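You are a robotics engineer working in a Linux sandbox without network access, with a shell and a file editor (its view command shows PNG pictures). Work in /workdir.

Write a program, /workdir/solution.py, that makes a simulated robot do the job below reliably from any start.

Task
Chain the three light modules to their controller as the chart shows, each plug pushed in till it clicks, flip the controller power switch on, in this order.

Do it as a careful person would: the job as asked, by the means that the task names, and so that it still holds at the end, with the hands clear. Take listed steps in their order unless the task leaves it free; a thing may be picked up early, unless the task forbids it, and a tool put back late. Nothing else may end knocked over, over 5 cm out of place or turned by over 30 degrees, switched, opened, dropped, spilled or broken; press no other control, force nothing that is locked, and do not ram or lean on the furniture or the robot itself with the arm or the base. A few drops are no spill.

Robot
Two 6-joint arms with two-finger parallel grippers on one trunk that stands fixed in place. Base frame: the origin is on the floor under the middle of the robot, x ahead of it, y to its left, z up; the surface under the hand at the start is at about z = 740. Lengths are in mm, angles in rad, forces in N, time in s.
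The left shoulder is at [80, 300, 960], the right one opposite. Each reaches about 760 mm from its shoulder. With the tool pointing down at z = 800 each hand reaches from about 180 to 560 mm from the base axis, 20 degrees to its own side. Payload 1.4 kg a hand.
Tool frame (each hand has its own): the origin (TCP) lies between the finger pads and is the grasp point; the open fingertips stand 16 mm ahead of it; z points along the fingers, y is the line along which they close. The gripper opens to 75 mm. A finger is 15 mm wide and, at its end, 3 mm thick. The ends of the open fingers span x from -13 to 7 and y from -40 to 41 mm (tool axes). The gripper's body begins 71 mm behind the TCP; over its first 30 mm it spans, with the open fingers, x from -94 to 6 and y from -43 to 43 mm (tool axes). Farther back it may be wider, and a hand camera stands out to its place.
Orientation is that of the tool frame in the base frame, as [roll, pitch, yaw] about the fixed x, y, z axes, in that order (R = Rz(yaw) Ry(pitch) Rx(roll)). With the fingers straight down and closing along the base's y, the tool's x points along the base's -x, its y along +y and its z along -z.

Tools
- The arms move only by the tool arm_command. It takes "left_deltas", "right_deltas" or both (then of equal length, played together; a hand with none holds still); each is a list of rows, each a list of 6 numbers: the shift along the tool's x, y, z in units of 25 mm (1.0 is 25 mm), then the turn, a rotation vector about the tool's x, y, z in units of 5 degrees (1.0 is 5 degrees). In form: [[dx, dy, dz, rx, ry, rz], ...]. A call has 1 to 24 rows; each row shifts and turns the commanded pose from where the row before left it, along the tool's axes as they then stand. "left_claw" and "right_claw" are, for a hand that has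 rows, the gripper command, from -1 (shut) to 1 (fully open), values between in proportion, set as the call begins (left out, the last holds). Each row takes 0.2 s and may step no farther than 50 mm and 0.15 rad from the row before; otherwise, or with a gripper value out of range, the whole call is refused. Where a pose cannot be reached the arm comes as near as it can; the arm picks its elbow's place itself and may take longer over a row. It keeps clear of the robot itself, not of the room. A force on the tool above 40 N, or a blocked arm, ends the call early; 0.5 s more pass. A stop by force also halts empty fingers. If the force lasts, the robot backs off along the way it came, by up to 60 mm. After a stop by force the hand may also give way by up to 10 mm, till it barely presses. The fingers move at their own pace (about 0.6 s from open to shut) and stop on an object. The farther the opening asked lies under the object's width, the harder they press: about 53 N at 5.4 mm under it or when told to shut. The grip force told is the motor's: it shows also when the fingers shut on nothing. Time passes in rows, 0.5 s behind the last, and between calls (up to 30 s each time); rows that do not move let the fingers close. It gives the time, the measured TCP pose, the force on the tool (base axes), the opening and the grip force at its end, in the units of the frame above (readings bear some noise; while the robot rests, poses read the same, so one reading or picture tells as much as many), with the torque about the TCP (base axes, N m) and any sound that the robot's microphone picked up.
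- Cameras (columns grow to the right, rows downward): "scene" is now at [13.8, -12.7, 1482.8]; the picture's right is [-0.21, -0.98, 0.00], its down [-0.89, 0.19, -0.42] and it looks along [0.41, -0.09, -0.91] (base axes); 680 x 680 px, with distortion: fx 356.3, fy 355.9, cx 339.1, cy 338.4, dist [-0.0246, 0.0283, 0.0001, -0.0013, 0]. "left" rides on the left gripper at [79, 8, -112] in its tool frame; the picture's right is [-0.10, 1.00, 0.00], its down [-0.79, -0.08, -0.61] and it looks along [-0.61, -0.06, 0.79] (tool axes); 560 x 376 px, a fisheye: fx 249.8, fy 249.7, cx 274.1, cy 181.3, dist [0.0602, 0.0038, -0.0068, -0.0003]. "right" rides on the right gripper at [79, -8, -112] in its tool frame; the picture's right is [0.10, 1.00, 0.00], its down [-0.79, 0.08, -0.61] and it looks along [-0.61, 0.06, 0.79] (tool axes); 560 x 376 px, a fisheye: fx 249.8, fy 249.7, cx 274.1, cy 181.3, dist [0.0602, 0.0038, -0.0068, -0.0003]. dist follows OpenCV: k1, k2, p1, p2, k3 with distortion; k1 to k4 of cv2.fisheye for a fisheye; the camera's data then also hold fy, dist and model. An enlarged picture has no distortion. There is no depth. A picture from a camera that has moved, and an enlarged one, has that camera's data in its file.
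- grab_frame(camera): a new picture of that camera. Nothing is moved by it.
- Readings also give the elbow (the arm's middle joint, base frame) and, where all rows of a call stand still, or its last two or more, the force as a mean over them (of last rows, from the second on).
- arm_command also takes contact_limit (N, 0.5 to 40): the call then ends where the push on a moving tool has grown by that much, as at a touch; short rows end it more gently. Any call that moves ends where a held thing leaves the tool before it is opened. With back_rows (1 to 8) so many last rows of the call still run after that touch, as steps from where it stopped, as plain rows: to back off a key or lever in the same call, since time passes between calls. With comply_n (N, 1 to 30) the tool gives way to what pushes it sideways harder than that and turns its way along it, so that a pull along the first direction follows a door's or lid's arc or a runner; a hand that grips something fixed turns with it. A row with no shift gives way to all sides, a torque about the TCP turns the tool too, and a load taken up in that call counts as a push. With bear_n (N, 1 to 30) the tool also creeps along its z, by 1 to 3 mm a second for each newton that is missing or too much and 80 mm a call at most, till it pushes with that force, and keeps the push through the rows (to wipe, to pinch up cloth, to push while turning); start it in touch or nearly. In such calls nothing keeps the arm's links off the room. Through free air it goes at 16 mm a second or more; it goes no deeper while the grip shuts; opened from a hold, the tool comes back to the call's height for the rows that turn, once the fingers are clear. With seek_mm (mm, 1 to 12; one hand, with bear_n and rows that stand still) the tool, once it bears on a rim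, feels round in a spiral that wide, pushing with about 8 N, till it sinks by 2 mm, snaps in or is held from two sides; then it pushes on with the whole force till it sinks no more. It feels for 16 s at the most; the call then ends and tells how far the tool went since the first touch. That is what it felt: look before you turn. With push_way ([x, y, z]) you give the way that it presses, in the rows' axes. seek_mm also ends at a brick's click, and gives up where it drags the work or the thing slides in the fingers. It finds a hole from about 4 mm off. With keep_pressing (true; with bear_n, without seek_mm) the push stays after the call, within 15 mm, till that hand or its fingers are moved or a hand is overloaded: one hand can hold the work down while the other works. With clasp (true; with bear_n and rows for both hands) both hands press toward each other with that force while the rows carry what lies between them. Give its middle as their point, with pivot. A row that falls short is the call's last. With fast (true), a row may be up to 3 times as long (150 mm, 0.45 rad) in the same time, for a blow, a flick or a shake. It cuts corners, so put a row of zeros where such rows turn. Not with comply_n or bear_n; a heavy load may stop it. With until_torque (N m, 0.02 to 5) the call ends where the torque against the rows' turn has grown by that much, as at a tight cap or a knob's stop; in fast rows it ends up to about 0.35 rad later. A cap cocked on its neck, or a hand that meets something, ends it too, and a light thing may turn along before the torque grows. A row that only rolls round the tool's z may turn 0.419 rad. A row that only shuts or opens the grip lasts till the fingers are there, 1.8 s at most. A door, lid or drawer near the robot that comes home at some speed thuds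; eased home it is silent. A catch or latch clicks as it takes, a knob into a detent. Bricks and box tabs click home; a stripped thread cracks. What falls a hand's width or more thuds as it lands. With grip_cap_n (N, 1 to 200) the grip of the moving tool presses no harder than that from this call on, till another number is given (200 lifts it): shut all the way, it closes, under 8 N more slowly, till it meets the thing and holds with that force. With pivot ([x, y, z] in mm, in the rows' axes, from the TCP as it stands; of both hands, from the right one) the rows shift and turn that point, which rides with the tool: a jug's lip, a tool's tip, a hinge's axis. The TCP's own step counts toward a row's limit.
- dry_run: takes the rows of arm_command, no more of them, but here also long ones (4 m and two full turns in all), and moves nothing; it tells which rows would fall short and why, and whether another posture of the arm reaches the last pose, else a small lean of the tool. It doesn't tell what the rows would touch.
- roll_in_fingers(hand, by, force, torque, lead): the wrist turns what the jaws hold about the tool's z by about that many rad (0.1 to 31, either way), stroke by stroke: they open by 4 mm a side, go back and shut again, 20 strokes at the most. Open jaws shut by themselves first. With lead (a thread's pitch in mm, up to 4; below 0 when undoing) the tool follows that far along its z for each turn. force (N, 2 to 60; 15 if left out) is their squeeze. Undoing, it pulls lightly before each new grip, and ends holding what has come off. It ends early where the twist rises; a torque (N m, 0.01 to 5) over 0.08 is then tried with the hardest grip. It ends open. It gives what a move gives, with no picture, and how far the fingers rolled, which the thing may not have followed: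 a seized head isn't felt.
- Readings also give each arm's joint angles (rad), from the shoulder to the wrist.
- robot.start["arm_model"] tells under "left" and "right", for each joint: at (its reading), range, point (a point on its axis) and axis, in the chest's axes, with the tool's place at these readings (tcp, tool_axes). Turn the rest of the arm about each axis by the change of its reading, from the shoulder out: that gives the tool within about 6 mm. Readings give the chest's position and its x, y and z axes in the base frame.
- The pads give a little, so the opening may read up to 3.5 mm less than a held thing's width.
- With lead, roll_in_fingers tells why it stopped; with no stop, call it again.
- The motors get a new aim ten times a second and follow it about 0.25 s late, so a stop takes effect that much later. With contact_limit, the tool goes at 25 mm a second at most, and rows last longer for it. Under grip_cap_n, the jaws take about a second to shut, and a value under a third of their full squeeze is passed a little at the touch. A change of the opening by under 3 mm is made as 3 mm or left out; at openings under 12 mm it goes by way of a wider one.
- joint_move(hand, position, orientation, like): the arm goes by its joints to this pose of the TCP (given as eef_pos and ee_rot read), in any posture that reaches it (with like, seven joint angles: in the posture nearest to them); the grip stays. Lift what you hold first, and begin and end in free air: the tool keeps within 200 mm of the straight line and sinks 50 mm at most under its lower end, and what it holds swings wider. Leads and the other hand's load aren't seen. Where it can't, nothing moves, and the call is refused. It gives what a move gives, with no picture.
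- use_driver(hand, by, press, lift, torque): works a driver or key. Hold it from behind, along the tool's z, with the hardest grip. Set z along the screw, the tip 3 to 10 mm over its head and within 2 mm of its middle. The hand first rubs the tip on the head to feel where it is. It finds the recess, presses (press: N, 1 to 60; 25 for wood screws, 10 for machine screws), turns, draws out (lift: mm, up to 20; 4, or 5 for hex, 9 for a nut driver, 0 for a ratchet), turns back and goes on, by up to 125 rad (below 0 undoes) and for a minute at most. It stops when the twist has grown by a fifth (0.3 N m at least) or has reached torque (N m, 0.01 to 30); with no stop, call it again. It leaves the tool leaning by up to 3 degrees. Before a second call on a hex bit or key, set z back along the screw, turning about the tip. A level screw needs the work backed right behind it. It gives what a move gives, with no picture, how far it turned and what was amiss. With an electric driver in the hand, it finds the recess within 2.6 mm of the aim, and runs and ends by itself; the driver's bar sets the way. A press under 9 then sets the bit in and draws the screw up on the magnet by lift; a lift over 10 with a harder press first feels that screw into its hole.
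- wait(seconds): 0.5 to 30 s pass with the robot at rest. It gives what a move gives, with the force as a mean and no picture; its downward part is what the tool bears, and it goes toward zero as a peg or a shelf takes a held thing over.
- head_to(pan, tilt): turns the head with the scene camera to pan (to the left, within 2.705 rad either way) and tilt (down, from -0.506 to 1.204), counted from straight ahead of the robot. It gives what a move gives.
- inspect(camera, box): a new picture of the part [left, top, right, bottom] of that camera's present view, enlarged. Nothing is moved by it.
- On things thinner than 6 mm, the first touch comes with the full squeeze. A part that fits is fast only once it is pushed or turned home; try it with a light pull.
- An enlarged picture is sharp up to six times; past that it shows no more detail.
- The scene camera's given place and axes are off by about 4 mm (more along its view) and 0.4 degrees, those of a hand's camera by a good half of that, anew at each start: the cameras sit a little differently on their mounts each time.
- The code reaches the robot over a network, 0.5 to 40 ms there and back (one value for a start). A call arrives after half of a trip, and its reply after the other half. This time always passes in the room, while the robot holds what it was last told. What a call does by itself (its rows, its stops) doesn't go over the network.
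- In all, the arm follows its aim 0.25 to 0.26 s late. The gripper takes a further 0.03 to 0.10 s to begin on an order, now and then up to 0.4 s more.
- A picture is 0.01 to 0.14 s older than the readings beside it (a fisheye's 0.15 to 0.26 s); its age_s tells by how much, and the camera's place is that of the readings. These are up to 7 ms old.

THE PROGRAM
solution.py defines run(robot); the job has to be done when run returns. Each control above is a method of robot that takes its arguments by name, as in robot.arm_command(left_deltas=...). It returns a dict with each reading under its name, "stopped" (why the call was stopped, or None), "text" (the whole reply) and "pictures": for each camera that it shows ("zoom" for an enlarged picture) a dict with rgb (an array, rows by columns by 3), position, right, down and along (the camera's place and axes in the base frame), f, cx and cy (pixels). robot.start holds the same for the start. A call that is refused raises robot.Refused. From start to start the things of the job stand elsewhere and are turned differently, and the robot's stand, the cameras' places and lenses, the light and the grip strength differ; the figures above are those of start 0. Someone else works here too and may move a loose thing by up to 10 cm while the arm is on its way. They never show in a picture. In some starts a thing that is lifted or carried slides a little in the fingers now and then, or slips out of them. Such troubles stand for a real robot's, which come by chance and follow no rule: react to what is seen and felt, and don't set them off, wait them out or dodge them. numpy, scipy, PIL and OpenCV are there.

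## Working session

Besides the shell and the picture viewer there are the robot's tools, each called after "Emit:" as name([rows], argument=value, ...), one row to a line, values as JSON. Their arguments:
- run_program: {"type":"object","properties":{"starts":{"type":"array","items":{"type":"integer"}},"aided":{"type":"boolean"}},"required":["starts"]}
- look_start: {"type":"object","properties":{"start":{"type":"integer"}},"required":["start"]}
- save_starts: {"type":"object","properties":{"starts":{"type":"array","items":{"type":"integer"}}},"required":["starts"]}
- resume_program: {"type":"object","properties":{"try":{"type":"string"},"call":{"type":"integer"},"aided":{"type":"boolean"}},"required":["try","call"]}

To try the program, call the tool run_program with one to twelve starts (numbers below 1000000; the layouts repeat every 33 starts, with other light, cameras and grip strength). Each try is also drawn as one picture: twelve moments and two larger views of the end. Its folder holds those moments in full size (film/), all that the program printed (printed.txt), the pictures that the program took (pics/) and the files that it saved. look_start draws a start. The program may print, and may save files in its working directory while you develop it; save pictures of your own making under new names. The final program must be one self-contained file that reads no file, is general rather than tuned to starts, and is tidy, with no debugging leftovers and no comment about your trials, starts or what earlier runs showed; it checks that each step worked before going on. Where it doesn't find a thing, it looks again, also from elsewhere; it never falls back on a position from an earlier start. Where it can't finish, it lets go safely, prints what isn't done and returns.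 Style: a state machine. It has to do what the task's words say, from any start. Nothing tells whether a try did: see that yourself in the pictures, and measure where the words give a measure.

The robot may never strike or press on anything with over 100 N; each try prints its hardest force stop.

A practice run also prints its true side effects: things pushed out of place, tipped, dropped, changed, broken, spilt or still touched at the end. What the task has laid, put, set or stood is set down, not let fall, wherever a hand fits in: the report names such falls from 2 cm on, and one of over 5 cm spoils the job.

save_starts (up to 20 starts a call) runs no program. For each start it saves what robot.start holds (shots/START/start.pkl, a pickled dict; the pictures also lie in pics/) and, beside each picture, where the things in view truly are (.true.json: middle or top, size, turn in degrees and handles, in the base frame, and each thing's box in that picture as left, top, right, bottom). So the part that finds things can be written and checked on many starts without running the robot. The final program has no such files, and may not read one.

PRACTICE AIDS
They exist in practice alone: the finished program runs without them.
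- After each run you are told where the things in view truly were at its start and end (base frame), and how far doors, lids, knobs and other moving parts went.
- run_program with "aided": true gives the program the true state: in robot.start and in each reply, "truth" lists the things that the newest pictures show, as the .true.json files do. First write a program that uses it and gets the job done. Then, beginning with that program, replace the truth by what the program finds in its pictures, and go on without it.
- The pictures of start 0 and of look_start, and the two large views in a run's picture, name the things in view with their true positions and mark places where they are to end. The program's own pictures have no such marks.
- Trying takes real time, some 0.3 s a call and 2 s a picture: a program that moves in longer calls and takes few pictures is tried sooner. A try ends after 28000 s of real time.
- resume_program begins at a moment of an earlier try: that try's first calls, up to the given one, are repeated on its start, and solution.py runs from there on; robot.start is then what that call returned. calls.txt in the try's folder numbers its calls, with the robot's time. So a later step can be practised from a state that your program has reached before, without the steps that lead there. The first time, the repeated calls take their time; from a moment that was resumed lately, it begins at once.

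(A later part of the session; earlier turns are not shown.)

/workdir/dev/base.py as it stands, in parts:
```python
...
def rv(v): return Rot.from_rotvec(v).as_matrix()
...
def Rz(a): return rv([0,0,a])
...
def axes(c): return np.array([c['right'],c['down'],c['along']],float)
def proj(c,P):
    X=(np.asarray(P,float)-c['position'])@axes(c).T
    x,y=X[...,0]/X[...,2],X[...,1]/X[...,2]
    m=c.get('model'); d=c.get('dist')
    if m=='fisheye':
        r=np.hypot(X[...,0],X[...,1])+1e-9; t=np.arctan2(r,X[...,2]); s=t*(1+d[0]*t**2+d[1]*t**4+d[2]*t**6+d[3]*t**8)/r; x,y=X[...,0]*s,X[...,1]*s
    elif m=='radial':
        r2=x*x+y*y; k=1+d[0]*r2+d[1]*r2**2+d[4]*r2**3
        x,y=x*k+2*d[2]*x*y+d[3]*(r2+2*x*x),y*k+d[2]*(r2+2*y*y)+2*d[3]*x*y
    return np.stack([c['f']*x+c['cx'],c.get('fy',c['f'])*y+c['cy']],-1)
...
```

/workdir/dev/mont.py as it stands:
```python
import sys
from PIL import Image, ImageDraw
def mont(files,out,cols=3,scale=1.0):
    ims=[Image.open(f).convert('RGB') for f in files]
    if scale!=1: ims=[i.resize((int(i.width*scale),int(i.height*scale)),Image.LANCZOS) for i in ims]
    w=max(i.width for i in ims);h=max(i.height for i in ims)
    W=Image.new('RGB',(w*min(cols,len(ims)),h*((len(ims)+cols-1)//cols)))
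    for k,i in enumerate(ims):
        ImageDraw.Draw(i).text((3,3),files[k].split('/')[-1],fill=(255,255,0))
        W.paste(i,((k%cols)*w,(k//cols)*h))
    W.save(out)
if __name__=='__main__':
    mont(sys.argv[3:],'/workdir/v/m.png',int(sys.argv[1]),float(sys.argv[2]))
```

View /workdir/v/m.png

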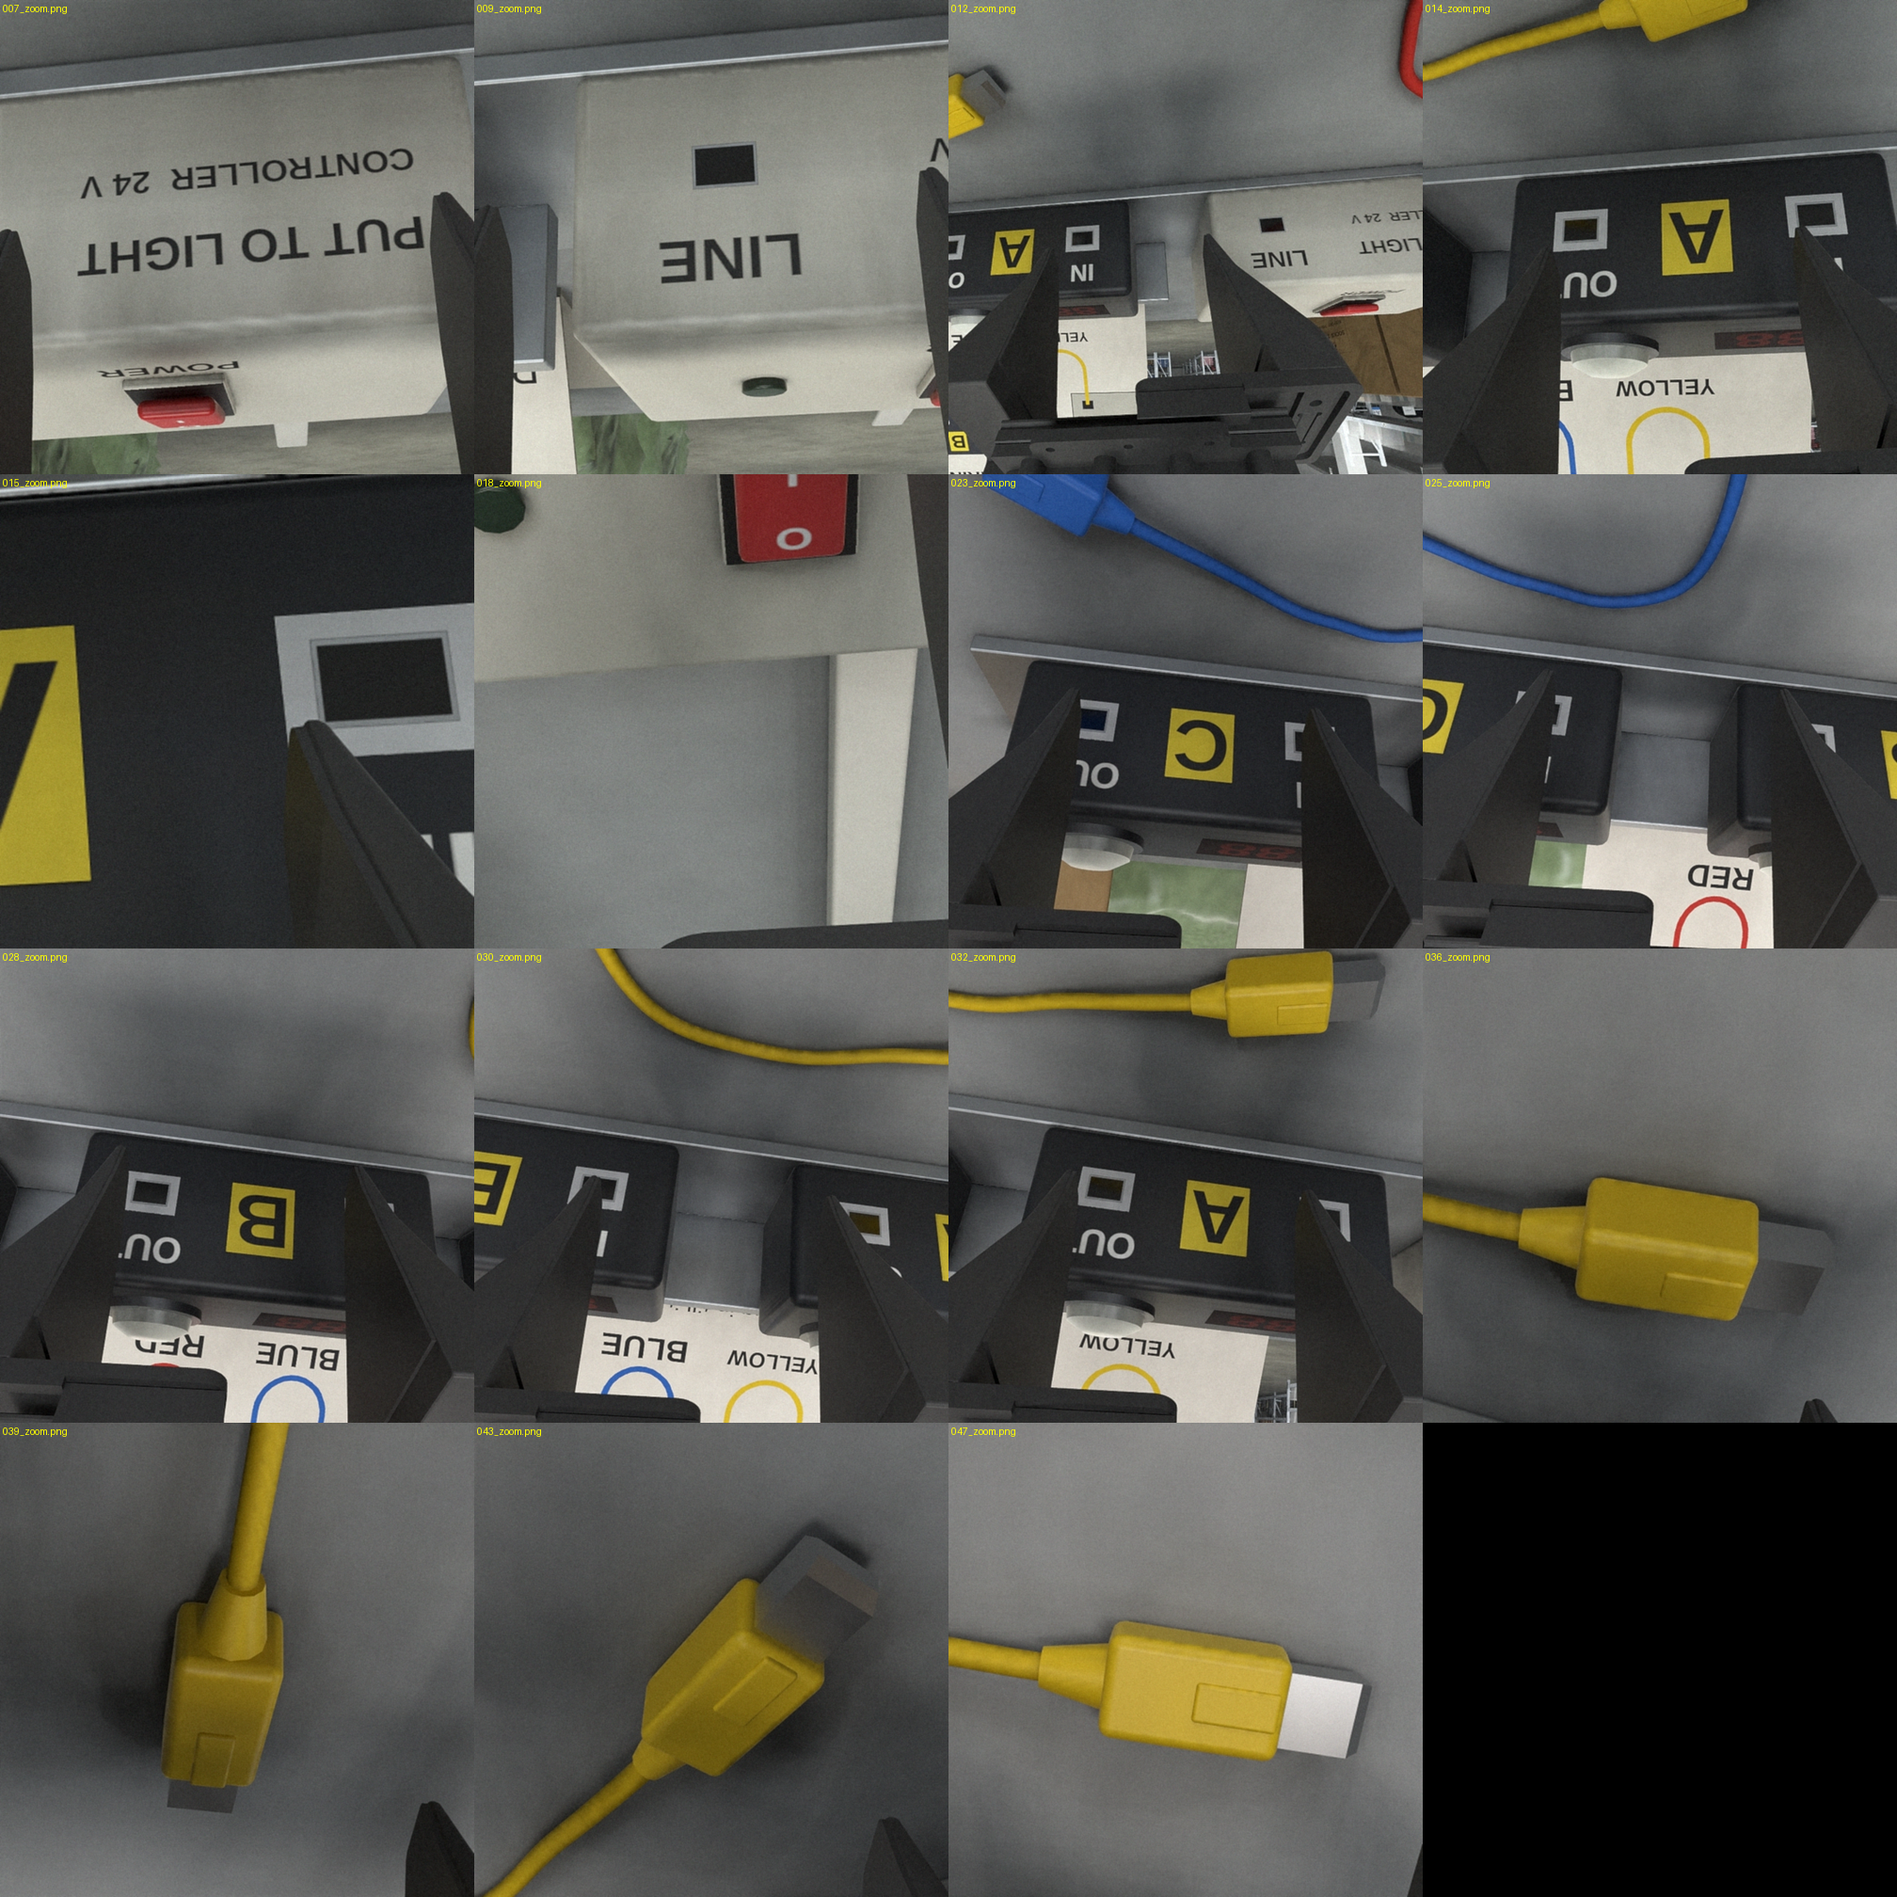

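```bash
cd /workdir; cat > dev/calib.py <<'EOF'
exec(open('/workdir/dev/base.py').read())
from scipy.optimize import least_squares
from scipy.ndimage import map_coordinates, gaussian_filter
log=pickle.load(open('runs/005_start30/out.pkl','rb'))
names=['yline','yA','pitch','dy','zs','hw','hh','fw','fh','lw','lh','zl','zline','dyo']
p0=dict(yline=60,yA=-105,pitch=205,dy=45,zs=768,hw=6,hh=4,fw=10.5,fh=8.5,lw=14,lh=16,zl=774,zline=768,dyo=45)
X=510
def rect(y,z,w,h,sg,n=8):
    t=np.linspace(-.8,.8,n);P=[];N=[]
    for s in (-1,1):
        P+= [[X,y+s*w,z+h*a] for a in t]; N+=[[0,s*sg,0]]*n
        P+= [[X,y+w*a,z+s*h] for a in t]; N+=[[0,0,s*sg]]*n
    return P,N
def model(p):
    P=[];N=[]
    def add(a): P.extend(a[0]);N.extend(a[1])
    add(rect(p['yline'],p['zline'],p['hw'],p['hh'],1))
    for k in range(3):
        y=p['yA']-k*p['pitch']
        add(rect(y,p['zl'],p['lw'],p['lh'],-1,14))
        for d in (p['dy'],-p['dyo']):
            add(rect(y+d,p['zs'],p['hw'],p['hh'],1)); add(rect(y+d,p['zs'],p['fw'],p['fh'],-1))
    return np.array(P),np.array(N,float)
def moved(c,x):
    R=rv(x[:3]); A=axes(c)@R.T
    return dict(c,position=c['position']+x[3:6],right=A[0],down=A[1],along=A[2])
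def nrm(c,P,N):
    T=np.cross(N,[1,0,0]); u=proj(c,P); t=proj(c,P+T*.5)-u; n=np.stack([t[:,1],-t[:,0]],1); n/=np.linalg.norm(n,axis=1)[:,None]
    return u,n*np.sign(((proj(c,P+N*.5)-u)*n).sum(1))[:,None]
def coarse(c,P,N,rng):
    g=cv2.GaussianBlur(c['rgb'].astype(np.float32).mean(2),(0,0),3); gx=cv2.Sobel(g,-1,1,0)/8;gy=cv2.Sobel(g,-1,0,1)/8
    best=(-1e9,)
    for roll in np.radians(np.arange(-5,5.1,2.5)):
      for dd in (-8,0,8):
        x=np.r_[c['along']*roll,c['along']*dd]; cc=moved(c,x); u,n=nrm(cc,P,N)
        H,W=g.shape; ok=(u[:,0]>-rng)&(u[:,0]<W+rng)&(u[:,1]>-rng)&(u[:,1]<H+rng)
        pad=2*rng+1; GX=np.pad(gx,pad);GY=np.pad(gy,pad); S=0
        for (a,b),m in zip(np.round(u[ok]).astype(int)+pad,n[ok]):
            S=S+np.clip(GX[b-rng:b+rng+1:2,a-rng:a+rng+1:2]*m[0]+GY[b-rng:b+rng+1:2,a-rng:a+rng+1:2]*m[1],-4,4)
        if np.max(S)>best[0]:
            j,i=np.unravel_index(np.argmax(S),S.shape); best=(S.max(),x,u[ok],ok,np.array([2*i-rng,2*j-rng]))
    _,x,u,ok,d=best
    return least_squares(lambda y:np.r_[(proj(moved(c,y),P[ok])-u-d).ravel(),(y[3:]-x[3:])*20],x).x
def edges(c,P,N,rng):
    g=gaussian_filter(c['rgb'].astype(float).mean(2),.8); u,n=nrm(c,P,N); H,W=g.shape
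    s=np.arange(-rng,rng+.1,.25); pts=u[:,None]+n[:,None]*s[None,:,None]
    v=map_coordinates(g,[pts[...,1],pts[...,0]],order=1); d=gaussian_filter(v,(0,2),order=(0,1))*4
    k=np.clip(d.argmax(1),1,len(s)-2); r=np.arange(len(k)); a,b,e=d[r,k-1],d[r,k],d[r,k+1]
    o=s[k]+.25*np.clip(.5*(a-e)/(a-2*b+e-1e-9),-1,1)
    ok=(b>10)&(u>rng+3).all(1)&(u[:,0]<W-rng-3)&(u[:,1]<H-rng-3)&(abs(o)<rng-.5)
    return u+n*o[:,None],n,ok
use=[l for l in log if l['tag'] in ('s105','s-105','s-310','s-515','c60','ca','A','m-515','m-410','m-310','m-205','m-105')]
P,N=model(p0)
xs=[]
for l in use:
    c=l['pic']; x=coarse(c,P,N,60 if l['hand']!='scene' else 24); xs.append(x)
pv=np.array([p0[n] for n in names],float); xs=np.array(xs)
for rng in (8,6,4,3,2):
    P,N=model(dict(zip(names,pv)))
    E=[edges(moved(l['pic'],x),P,N,rng) for l,x in zip(use,xs)]
    def res(v):
        P,_=model(dict(zip(names,v[:len(names)]))); xx=v[len(names):].reshape(-1,6); o=[]
        for l,x,(u,n,ok) in zip(use,xx,E):
            if l['hand']=='scene': x=xx[0]
            o.append(((proj(moved(l['pic'],x),P[ok])-u[ok])*n[ok]).sum(1)/.3)
            o.append(x/([.007]*3+[4]*3 if l['hand']=='scene' else [.06]*3+[10]*3))
        o.append((xx[1:4]-xx[0]).ravel()*100)
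        return np.concatenate(o)
    s=least_squares(res,np.r_[pv,xs.ravel()],loss='soft_l1',x_scale=np.r_[np.ones(len(pv)),np.tile([.005]*3+[1]*3,len(xs))])
    pv=s.x[:len(names)];xs=s.x[len(names):].reshape(-1,6); xs[1:4]=xs[0]
    print(rng,np.median(abs(s.fun))*.3,dict(zip(names,pv.round(2).tolist())))
P,N=model(dict(zip(names,pv)))
ims=[]
for l,x,e in zip(use,xs,E):
    c=moved(l['pic'],x); 
    if l['hand']!='scene':
        tcp=c['position']+rv(x[:3])@(l['pose'][0]-l['pic']['position'])-l['pose'][0]
    else: tcp=0
    print(l['tag'],np.degrees(x[:3]),x[3:],tcp,e[2].sum())
    im=c['rgb'].copy()
    for u in proj(c,P): 
        if abs(u).max()<2000: cv2.circle(im,tuple(np.round(u).astype(int)),1,(255,0,0),-1)
    ims.append(cv2.resize(im,(450,450)))
cv2.imwrite('v/m.png',np.vstack([np.hstack(ims[i:i+4]) for i in (0,4,8)])[...,::-1])
pickle.dump((use,xs),open('dev/cal.pkl','wb'))
EOF
time python3 dev/calib.py
```

```text
8 0.1099536227065743 {'yline': 62.12, 'yA': -98.93, 'pitch': 201.01, 'dy': 45.28, 'zs': 769.98, 'hw': 6.56, 'hh': 4.58, 'fw': 10.65, 'fh': 8.73, 'lw': 13.14, 'lh': 15.23, 'zl': 775.93, 'zline': 769.96, 'dyo': 45.2}
6 0.10985517005089752 {'yline': 62.01, 'yA': -98.98, 'pitch': 200.97, 'dy': 45.27, 'zs': 770.27, 'hw': 6.56, 'hh': 4.57, 'fw': 10.65, 'fh': 8.73, 'lw': 13.13, 'lh': 15.22, 'zl': 776.2, 'zline': 770.22, 'dyo': 45.19}
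4 0.10927885521971001 {'yline': 62.03, 'yA': -98.98, 'pitch': 200.98, 'dy': 45.27, 'zs': 770.17, 'hw': 6.56, 'hh': 4.57, 'fw': 10.66, 'fh': 8.73, 'lw': 13.13, 'lh': 15.23, 'zl': 776.11, 'zline': 770.12, 'dyo': 45.2}
3 0.10813279462145323 {'yline': 62.04, 'yA': -98.98, 'pitch': 200.99, 'dy': 45.27, 'zs': 770.15, 'hw': 6.56, 'hh': 4.57, 'fw': 10.66, 'fh': 8.73, 'lw': 13.13, 'lh': 15.23, 'zl': 776.09, 'zline': 770.1, 'dyo': 45.2}
2 0.106759327430234 {'yline': 62.05, 'yA': -98.97, 'pitch': 200.99, 'dy': 45.28, 'zs': 770.11, 'hw': 6.56, 'hh': 4.57, 'fw': 10.66, 'fh': 8.73, 'lw': 13.13, 'lh': 15.23, 'zl': 776.05, 'zline': 770.06, 'dyo': 45.2}
s105 [ 0.1  -0.08  0.38] [1.3  0.09 1.3 ] 0 32
s-105 [ 0.1  -0.08  0.38] [1.3  0.09 1.3 ] 0 184
s-310 [ 0.1  -0.08  0.38] [1.3  0.09 1.3 ] 0 184
s-515 [ 0.1  -0.08  0.38] [1.3  0.09 1.3 ] 0 184
c60 [-0.65 -3.37 -0.86] [ 0.09  2.18 -0.93] [ 3.03 -0.34  6.68] 32
ca [-0.9  -3.62 -0.88] [-2.14 -0.07 -4.17] [ 1.   -2.85  4.03] 176
A [-1.26 -3.3  -0.81] [-1.41 -2.72 -4.51] [ 1.47 -5.68  3.04] 181
m-515 [-1.    2.1   1.63] [ 5.63  5.88 -4.09] [ 3.14  8.33 -8.77] 121
m-410 [-1.51  1.59  1.3 ] [ 3.58  1.03 -4.63] [ 1.66  2.23 -8.32] 83
m-310 [-2.13  1.77  1.32] [ 3.35 -0.71 -5.03] [ 1.2  -0.17 -9.2 ] 119
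m-205 [-2.66  0.83  1.25] [ 3.44 -2.47 -5.04] [ 2.4  -2.39 -7.31] 140
m-105 [-3.03  0.53  1.5 ] [ 4.55 -5.26 -5.84] [ 3.76 -5.02 -7.52] 146
real	0m9.014s
user	0m15.259s
sys	0m0.247s
```

View /workdir/v/m.png

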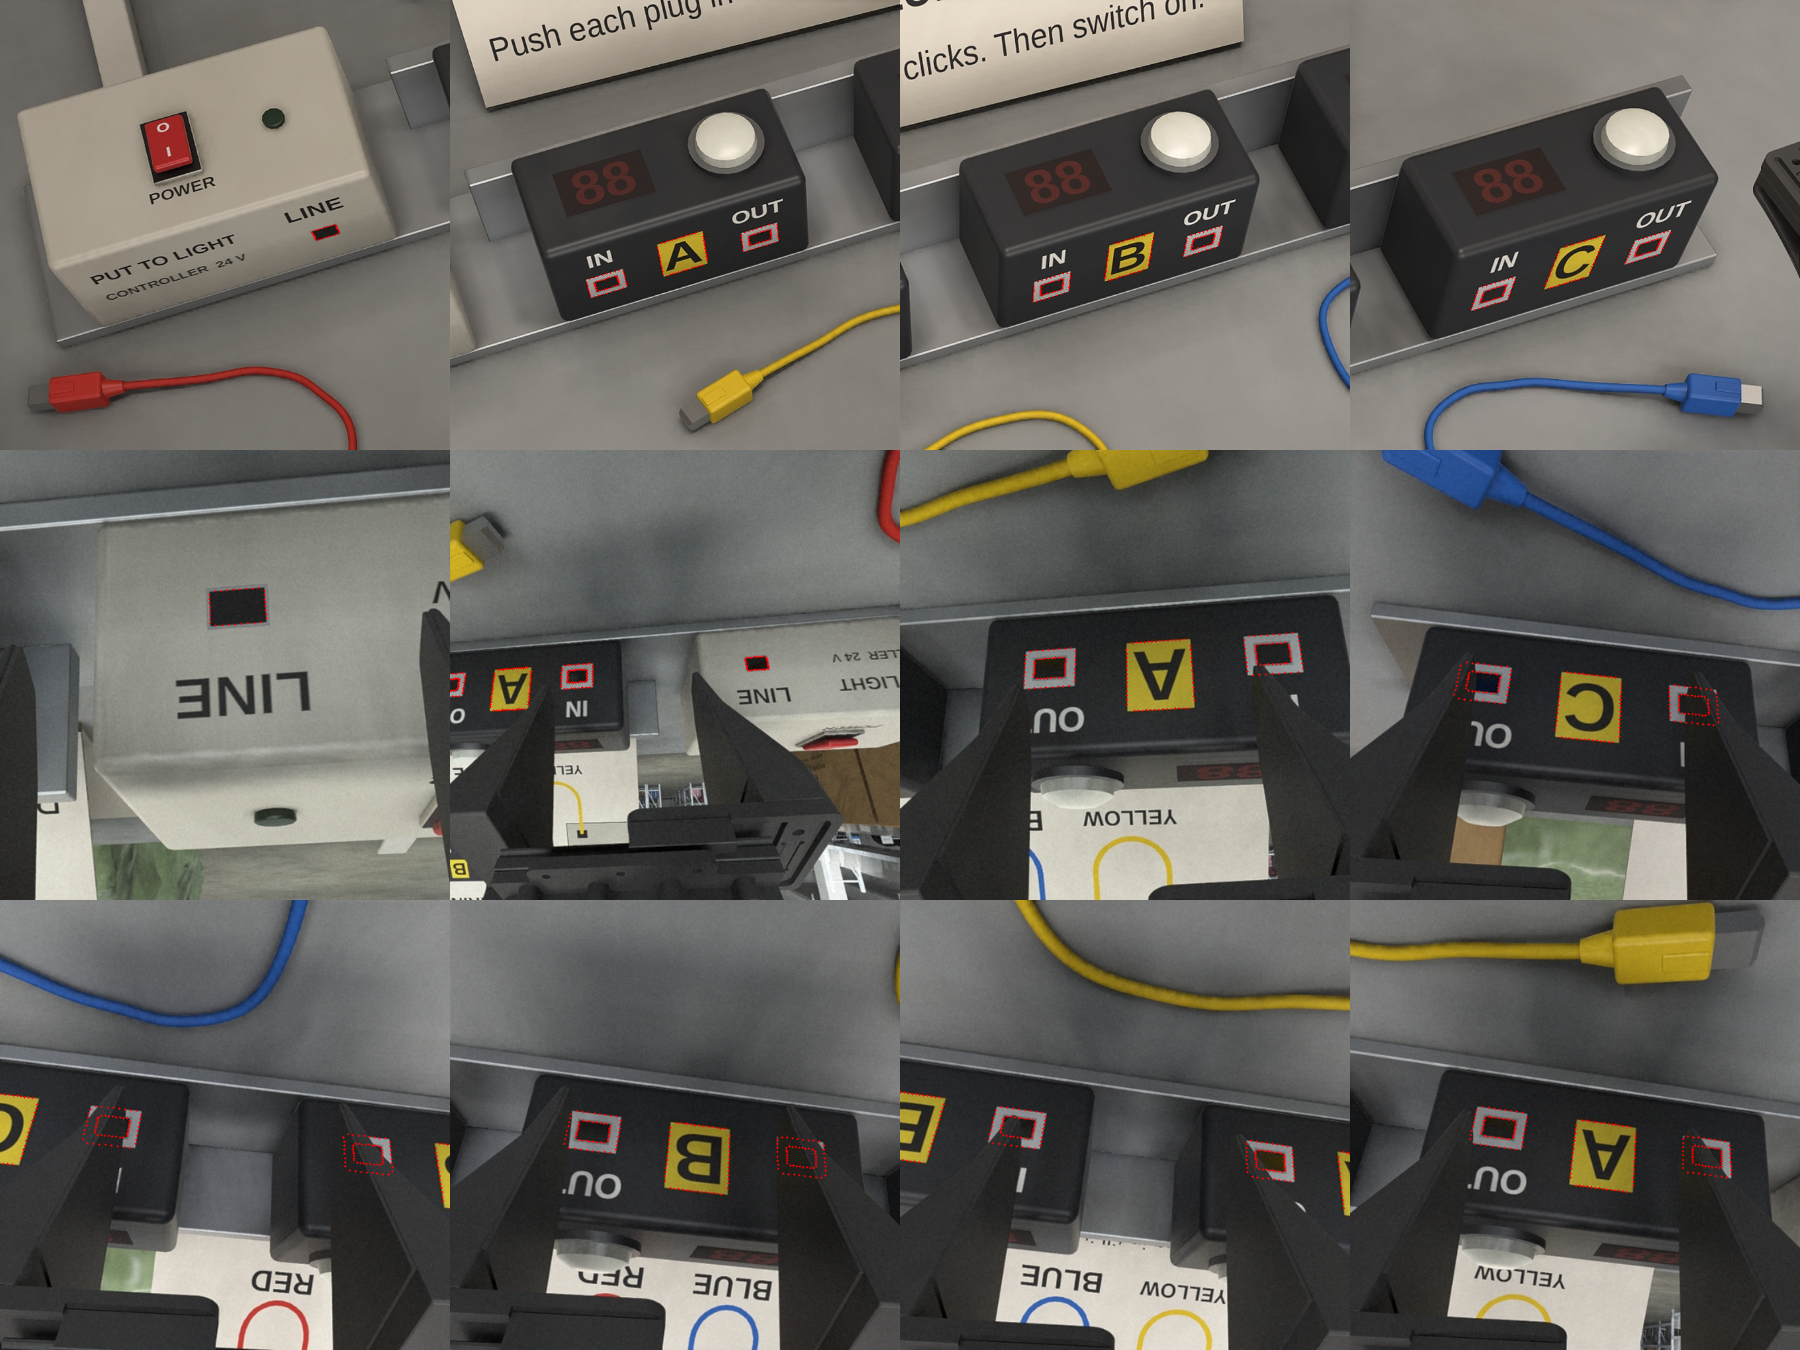

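```bash
cd /workdir
python3 -c "
from PIL import Image
d='runs/005_start30/pics/'
W=Image.new('RGB',(1800,1500))
W.paste(Image.open(d+'036_zoom.png').crop((150,230,500,470)).resize((1050,720),Image.BICUBIC),(0,0))
W.paste(Image.open(d+'047_zoom.png').crop((80,200,520,420)).resize((1100,550),Image.BICUBIC),(0,750))
W.paste(Image.open(d+'039_zoom.png').crop((150,150,380,480)).resize((575,825),Image.BICUBIC),(1150,0))
W.paste(Image.open(d+'043_zoom.png').crop((150,100,500,450)).resize((665,665),Image.BICUBIC),(1130,830))
W.save('v/m.png')
"
```

```text
(no output)
```

View /workdir/v/m.png

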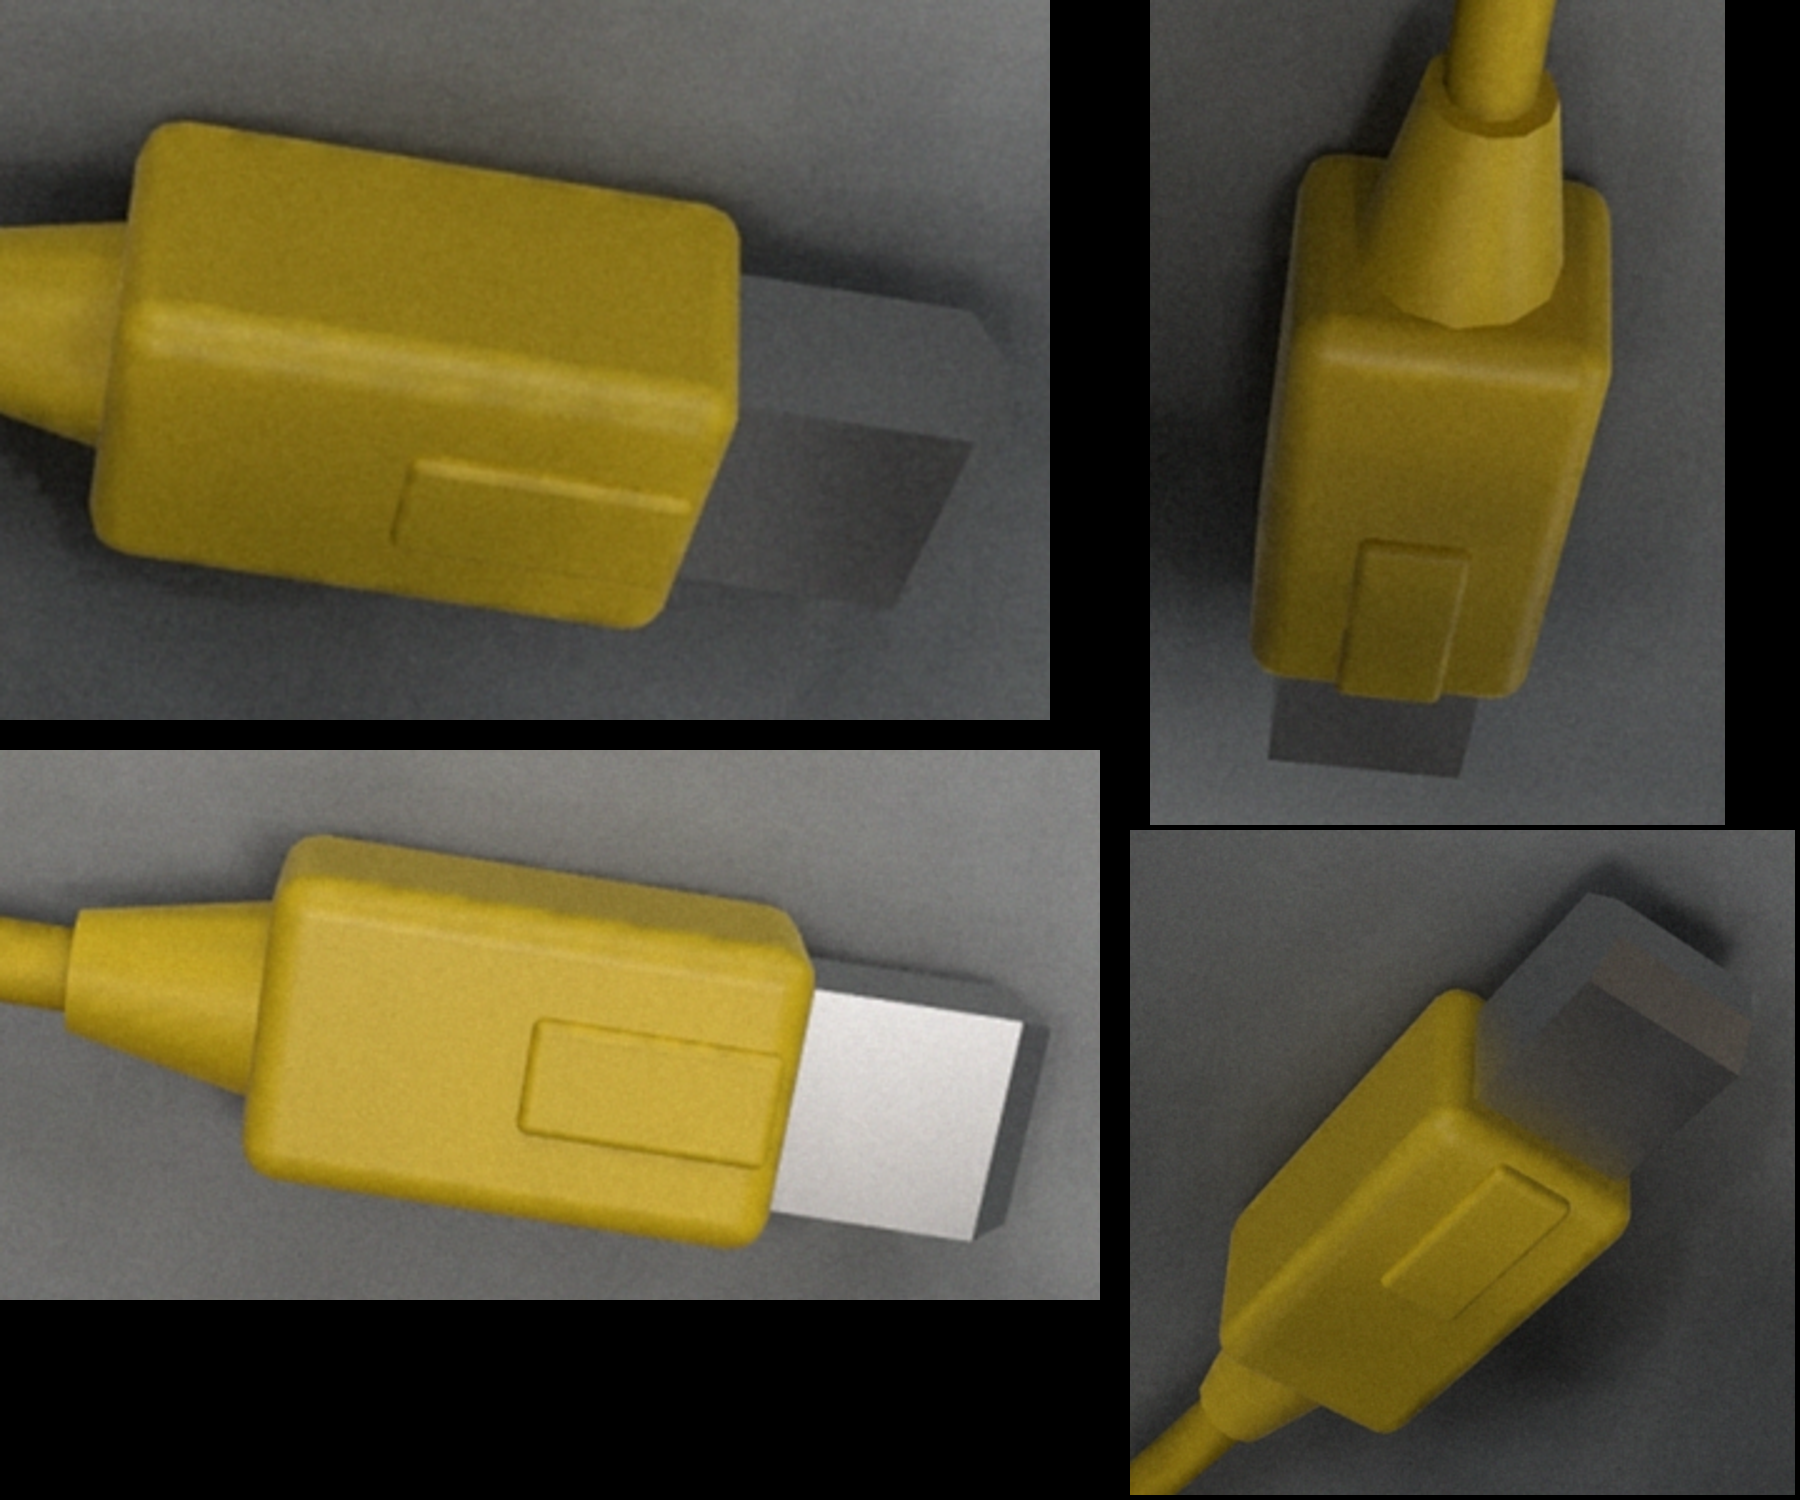

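```bash
cd /workdir; cat > dev/calplug.py <<'EOF'
exec(open('/workdir/dev/base.py').read())
from scipy.optimize import least_squares
from scipy.ndimage import map_coordinates, gaussian_filter
import itertools
log=pickle.load(open('runs/005_start30/out.pkl','rb'))
use=[l for l in log if l['tag'] in ('side','back','front','top')]
# plug frame: x toward the tip, z up, origin in the middle of the body
names=['L','H','r','bl','r0','r1','lh','lw','lx']
p0=dict(L=14,H=7,r=1.5,bl=10,r0=4.8,r1=3,lh=.7,lw=3,lx=13)
a=np.linspace(0,np.pi/2,4); OCT=np.array([[np.cos(u)*np.cos(v),np.sin(u)*np.cos(v),np.sin(v)] for v in a[:-1] for u in a]+[[0,0,1]])
SG=np.array(list(itertools.product((-1,1),repeat=3)))
t=np.arange(24)*np.pi/12
def ring(x,r): return np.c_[np.full(len(t),x),r*np.cos(t),r*np.sin(t)]
def pieces(p):
    body=((np.array([p['L'],8,p['H']])-p['r']+p['r']*OCT)[None]*SG[:,None]).reshape(-1,3)
    boot=np.r_[ring(-p['L'],p['r0']),ring(-p['L']-p['bl'],p['r1'])]
    latch=np.array([[x,y,z] for x in (0,p['lx']) for y in (-p['lw'],p['lw']) for z in (5,p['H']+p['lh'])])
    cord=np.r_[ring(-p['L']-p['bl'],2.6),ring(-50,3.5)]
    return [body,boot,latch,cord]
def place(x,P): return P@(Rz(np.radians(106))@rv(x[:3])).T+[430,-96,747]+x[3:]
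def chroma(im):
    f=im.astype(float); return (f[...,0]+f[...,1])/2-f[...,2]
def sil(c,x,p):
    ps=pieces(p); U=[proj(c,place(x,q)).astype(np.float32) for q in ps]; H=[cv2.convexHull(u,returnPoints=False).ravel() for u in U]; out=[]
    off=np.cumsum([0]+[len(q) for q in ps])
    for k in range(3):
        h=H[k];u=U[k];cen=u.mean(0)
        for i,j in zip(h,np.roll(h,1)):
            d=u[j]-u[i];ln=np.hypot(*d); n=np.array([d[1],-d[0]])/max(ln,1e-6); n*=np.sign(n@(u[i]-cen))
            m=int(ln/3+.5)
            for s in (np.arange(m)+.5)/max(m,1):
                v=u[i]+s*d
                if all(cv2.pointPolygonTest(U[o][H[o]],(float(v[0]),float(v[1])),True)<-1.5 for o in range(4) if o!=k): out.append([off[k]+i,off[k]+j,s,*v,*n])
    return np.array(out)
def edges(g,S,rng):
    u=S[:,3:5];n=S[:,5:7]
    s=np.arange(-rng,rng+.1,.25); pts=u[:,None]+n[:,None]*s[None,:,None]
    v=map_coordinates(g,[pts[...,1],pts[...,0]],order=1); d=-gaussian_filter(v,(0,2),order=(0,1))*4
    k=np.clip(d.argmax(1),1,len(s)-2); r=np.arange(len(k)); a,b,e=d[r,k-1],d[r,k],d[r,k+1]
    o=s[k]+.25*np.clip(.5*(a-e)/(a-2*b+e-1e-9),-1,1)
    ok=(b>6)&(abs(o)<rng-.5)
    return S[ok],(u+n*o[:,None])[ok]
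xs=[];G=[]
for l in use:
    c=l['pic']; g=gaussian_filter(chroma(c['rgb']),.7); G.append(g)
    m=cv2.morphologyEx((g>40).astype(np.uint8),cv2.MORPH_OPEN,np.ones((50,50),np.uint8)); yy,xx=np.nonzero(m); cen=np.array([xx.mean(),yy.mean()])
    d=np.r_[(cen-[c['cx'],c['cy']])/c['f'],1]@axes(c); P=c['position']+d/np.linalg.norm(d)*np.linalg.norm(c['position']-[430,-96,747])
    xs.append(np.r_[0,0,0,P-[430,-96,747]])
xs=np.array(xs); pv=np.array([p0[n] for n in names],float)
for it,rng in enumerate((20,14,10,6,4,3,3,2,2,2)):
    p=dict(zip(names,pv)); E=[edges(g,sil(l['pic'],x,p),rng) for l,x,g in zip(use,xs,G)]
    def res(v):
        V=np.vstack(pieces(dict(zip(names,v[:len(names)])))); xx=v[len(names):].reshape(-1,6); o=[(v[:len(names)]-[p0[n] for n in names])/(1 if it>2 else .01)]
        for l,x,(S,u) in zip(use,xx,E):
            U=proj(l['pic'],place(x,V)); w=U[S[:,0].astype(int)]*(1-S[:,2:3])+U[S[:,1].astype(int)]*S[:,2:3]
            o.append(((w-u)*S[:,5:7]).sum(1)/(.3 if it>2 else 3)); o.append(x/([.06]*3+[10]*3))
        return np.concatenate(o)
    s=least_squares(res,np.r_[pv,xs.ravel()],loss='soft_l1',x_scale=np.r_[np.ones(len(pv)),np.tile([.05]*3+[1]*3,len(xs))])
    pv=s.x[:len(names)];xs=s.x[len(names):].reshape(-1,6)
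    print(rng,np.median(abs(s.fun))*.3,dict(zip(names,pv.round(2).tolist())))
ims=[];p=dict(zip(names,pv))
for l,x in zip(use,xs):
    print(np.degrees(x[:3]),x[3:]); c=l['pic']; im=cv2.resize(c['rgb'],None,fx=2,fy=2,interpolation=cv2.INTER_CUBIC)
    for u in sil(c,x,p)[:,3:5]: cv2.circle(im,tuple(np.round(u*2+.5).astype(int)),1,(255,0,0),-1)
    for u in proj(c,place(x,np.array([[xx,y,z] for xx in (25,) for y in (-6,6) for z in (-4,4)]))): cv2.circle(im,tuple(np.round(u*2+.5).astype(int)),2,(0,255,0),-1)
    ims.append(im[200:960,100:1100])
cv2.imwrite('v/m.png',np.vstack([np.hstack(ims[i:i+2]) for i in (0,2)])[...,::-1])
# corners of the tip's top face, picked by hand
pts={0:[([474.2,377.0],'a'),([448.0,432.5],'b'),([473.5,333.0],'c')],1:[([197.5,453.5],'b'),([274,460.5],'a')],3:[([488.5,308.3],'a'),([469,396],'b'),([499,310.5],'d')],2:[([393.5,180.5],'a'),([470,228],'b')]}
def res(v):
    o=[]
    Q=dict(a=[v[0],v[1],v[2]],b=[v[0],-v[1],v[2]],c=[v[0],v[1],v[3]],d=[v[4],v[5],v[6]])
    for k,ls in pts.items():
        for u,n in ls:
            if k==1: n={'a':'a','b':'b'}[n]
            o.append(proj(use[k]['pic'],place(xs[k],np.array(Q[n])))-u)
    return np.r_[np.concatenate(o),v[6]-2.5]
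for sg in (1,-1):
    s=least_squares(res,[25,6*sg,4,-4,27,5*sg,2.5]);print(s.x,s.fun)
EOF
time python3 dev/calplug.py
```

```text
20 0.05572339816863302 {'L': 14.0, 'H': 7.0, 'r': 1.5, 'bl': 10.0, 'r0': 4.81, 'r1': 3.0, 'lh': 0.7, 'lw': 3.0, 'lx': 13.0}
14 0.035988188469175036 {'L': 14.0, 'H': 6.99, 'r': 1.51, 'bl': 10.0, 'r0': 4.81, 'r1': 3.01, 'lh': 0.7, 'lw': 3.0, 'lx': 13.0}
10 0.0362889576951255 {'L': 14.0, 'H': 6.99, 'r': 1.51, 'bl': 10.0, 'r0': 4.81, 'r1': 3.02, 'lh': 0.7, 'lw': 3.0, 'lx': 13.0}
6 0.09555881535709866 {'L': 13.99, 'H': 7.0, 'r': 1.91, 'bl': 10.11, 'r0': 5.12, 'r1': 3.14, 'lh': 0.57, 'lw': 2.85, 'lx': 12.98}
4 0.08297252679358809 {'L': 14.02, 'H': 6.99, 'r': 1.93, 'bl': 10.11, 'r0': 5.12, 'r1': 3.14, 'lh': 0.63, 'lw': 2.84, 'lx': 12.9}
3 0.0829439347982212 {'L': 14.01, 'H': 6.99, 'r': 1.95, 'bl': 10.1, 'r0': 5.12, 'r1': 3.13, 'lh': 0.63, 'lw': 2.84, 'lx': 12.87}
3 0.08290667745988183 {'L': 14.01, 'H': 6.99, 'r': 1.95, 'bl': 10.1, 'r0': 5.12, 'r1': 3.13, 'lh': 0.64, 'lw': 2.84, 'lx': 12.87}
2 0.08226059745022846 {'L': 14.01, 'H': 6.99, 'r': 1.95, 'bl': 10.1, 'r0': 5.12, 'r1': 3.13, 'lh': 0.64, 'lw': 2.84, 'lx': 12.87}
2 0.08228384448438847 {'L': 14.01, 'H': 6.99, 'r': 1.95, 'bl': 10.1, 'r0': 5.12, 'r1': 3.13, 'lh': 0.64, 'lw': 2.84, 'lx': 12.87}
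2 0.0822892580104117 {'L': 14.01, 'H': 6.99, 'r': 1.95, 'bl': 10.1, 'r0': 5.12, 'r1': 3.13, 'lh': 0.64, 'lw': 2.84, 'lx': 12.87}
[-1.15 -3.22 -1.81] [5.34 4.21 2.7 ]
[-0.49 -2.81 -2.13] [0.21 4.52 1.85]
[-1.22 -2.62 -2.96] [2.3  2.32 1.15]
[ 0.19 -1.94 -3.09] [ 2.38  2.58 -3.64]
[25.11  5.82  4.04 -4.1  26.83  5.55  2.5 ] [ 1.05  0.16 -0.47 -0.17  0.02 -0.   -0.41  0.67 -1.53  1.17 -0.23  0.97 -1.06 -0.63  0.    0.   -1.66 -1.61 -0.58  0.07  0.  ]
[25.11  5.82  4.04 -4.1  26.83  5.55  2.5 ] [ 1.05  0.16 -0.47 -0.17  0.02 -0.   -0.41  0.67 -1.53  1.17 -0.23  0.97 -1.06 -0.63 -0.    0.   -1.66 -1.61 -0.58  0.07  0.  ]
real	0m1.662s
user	0m2.751s
sys	0m0.109s
```

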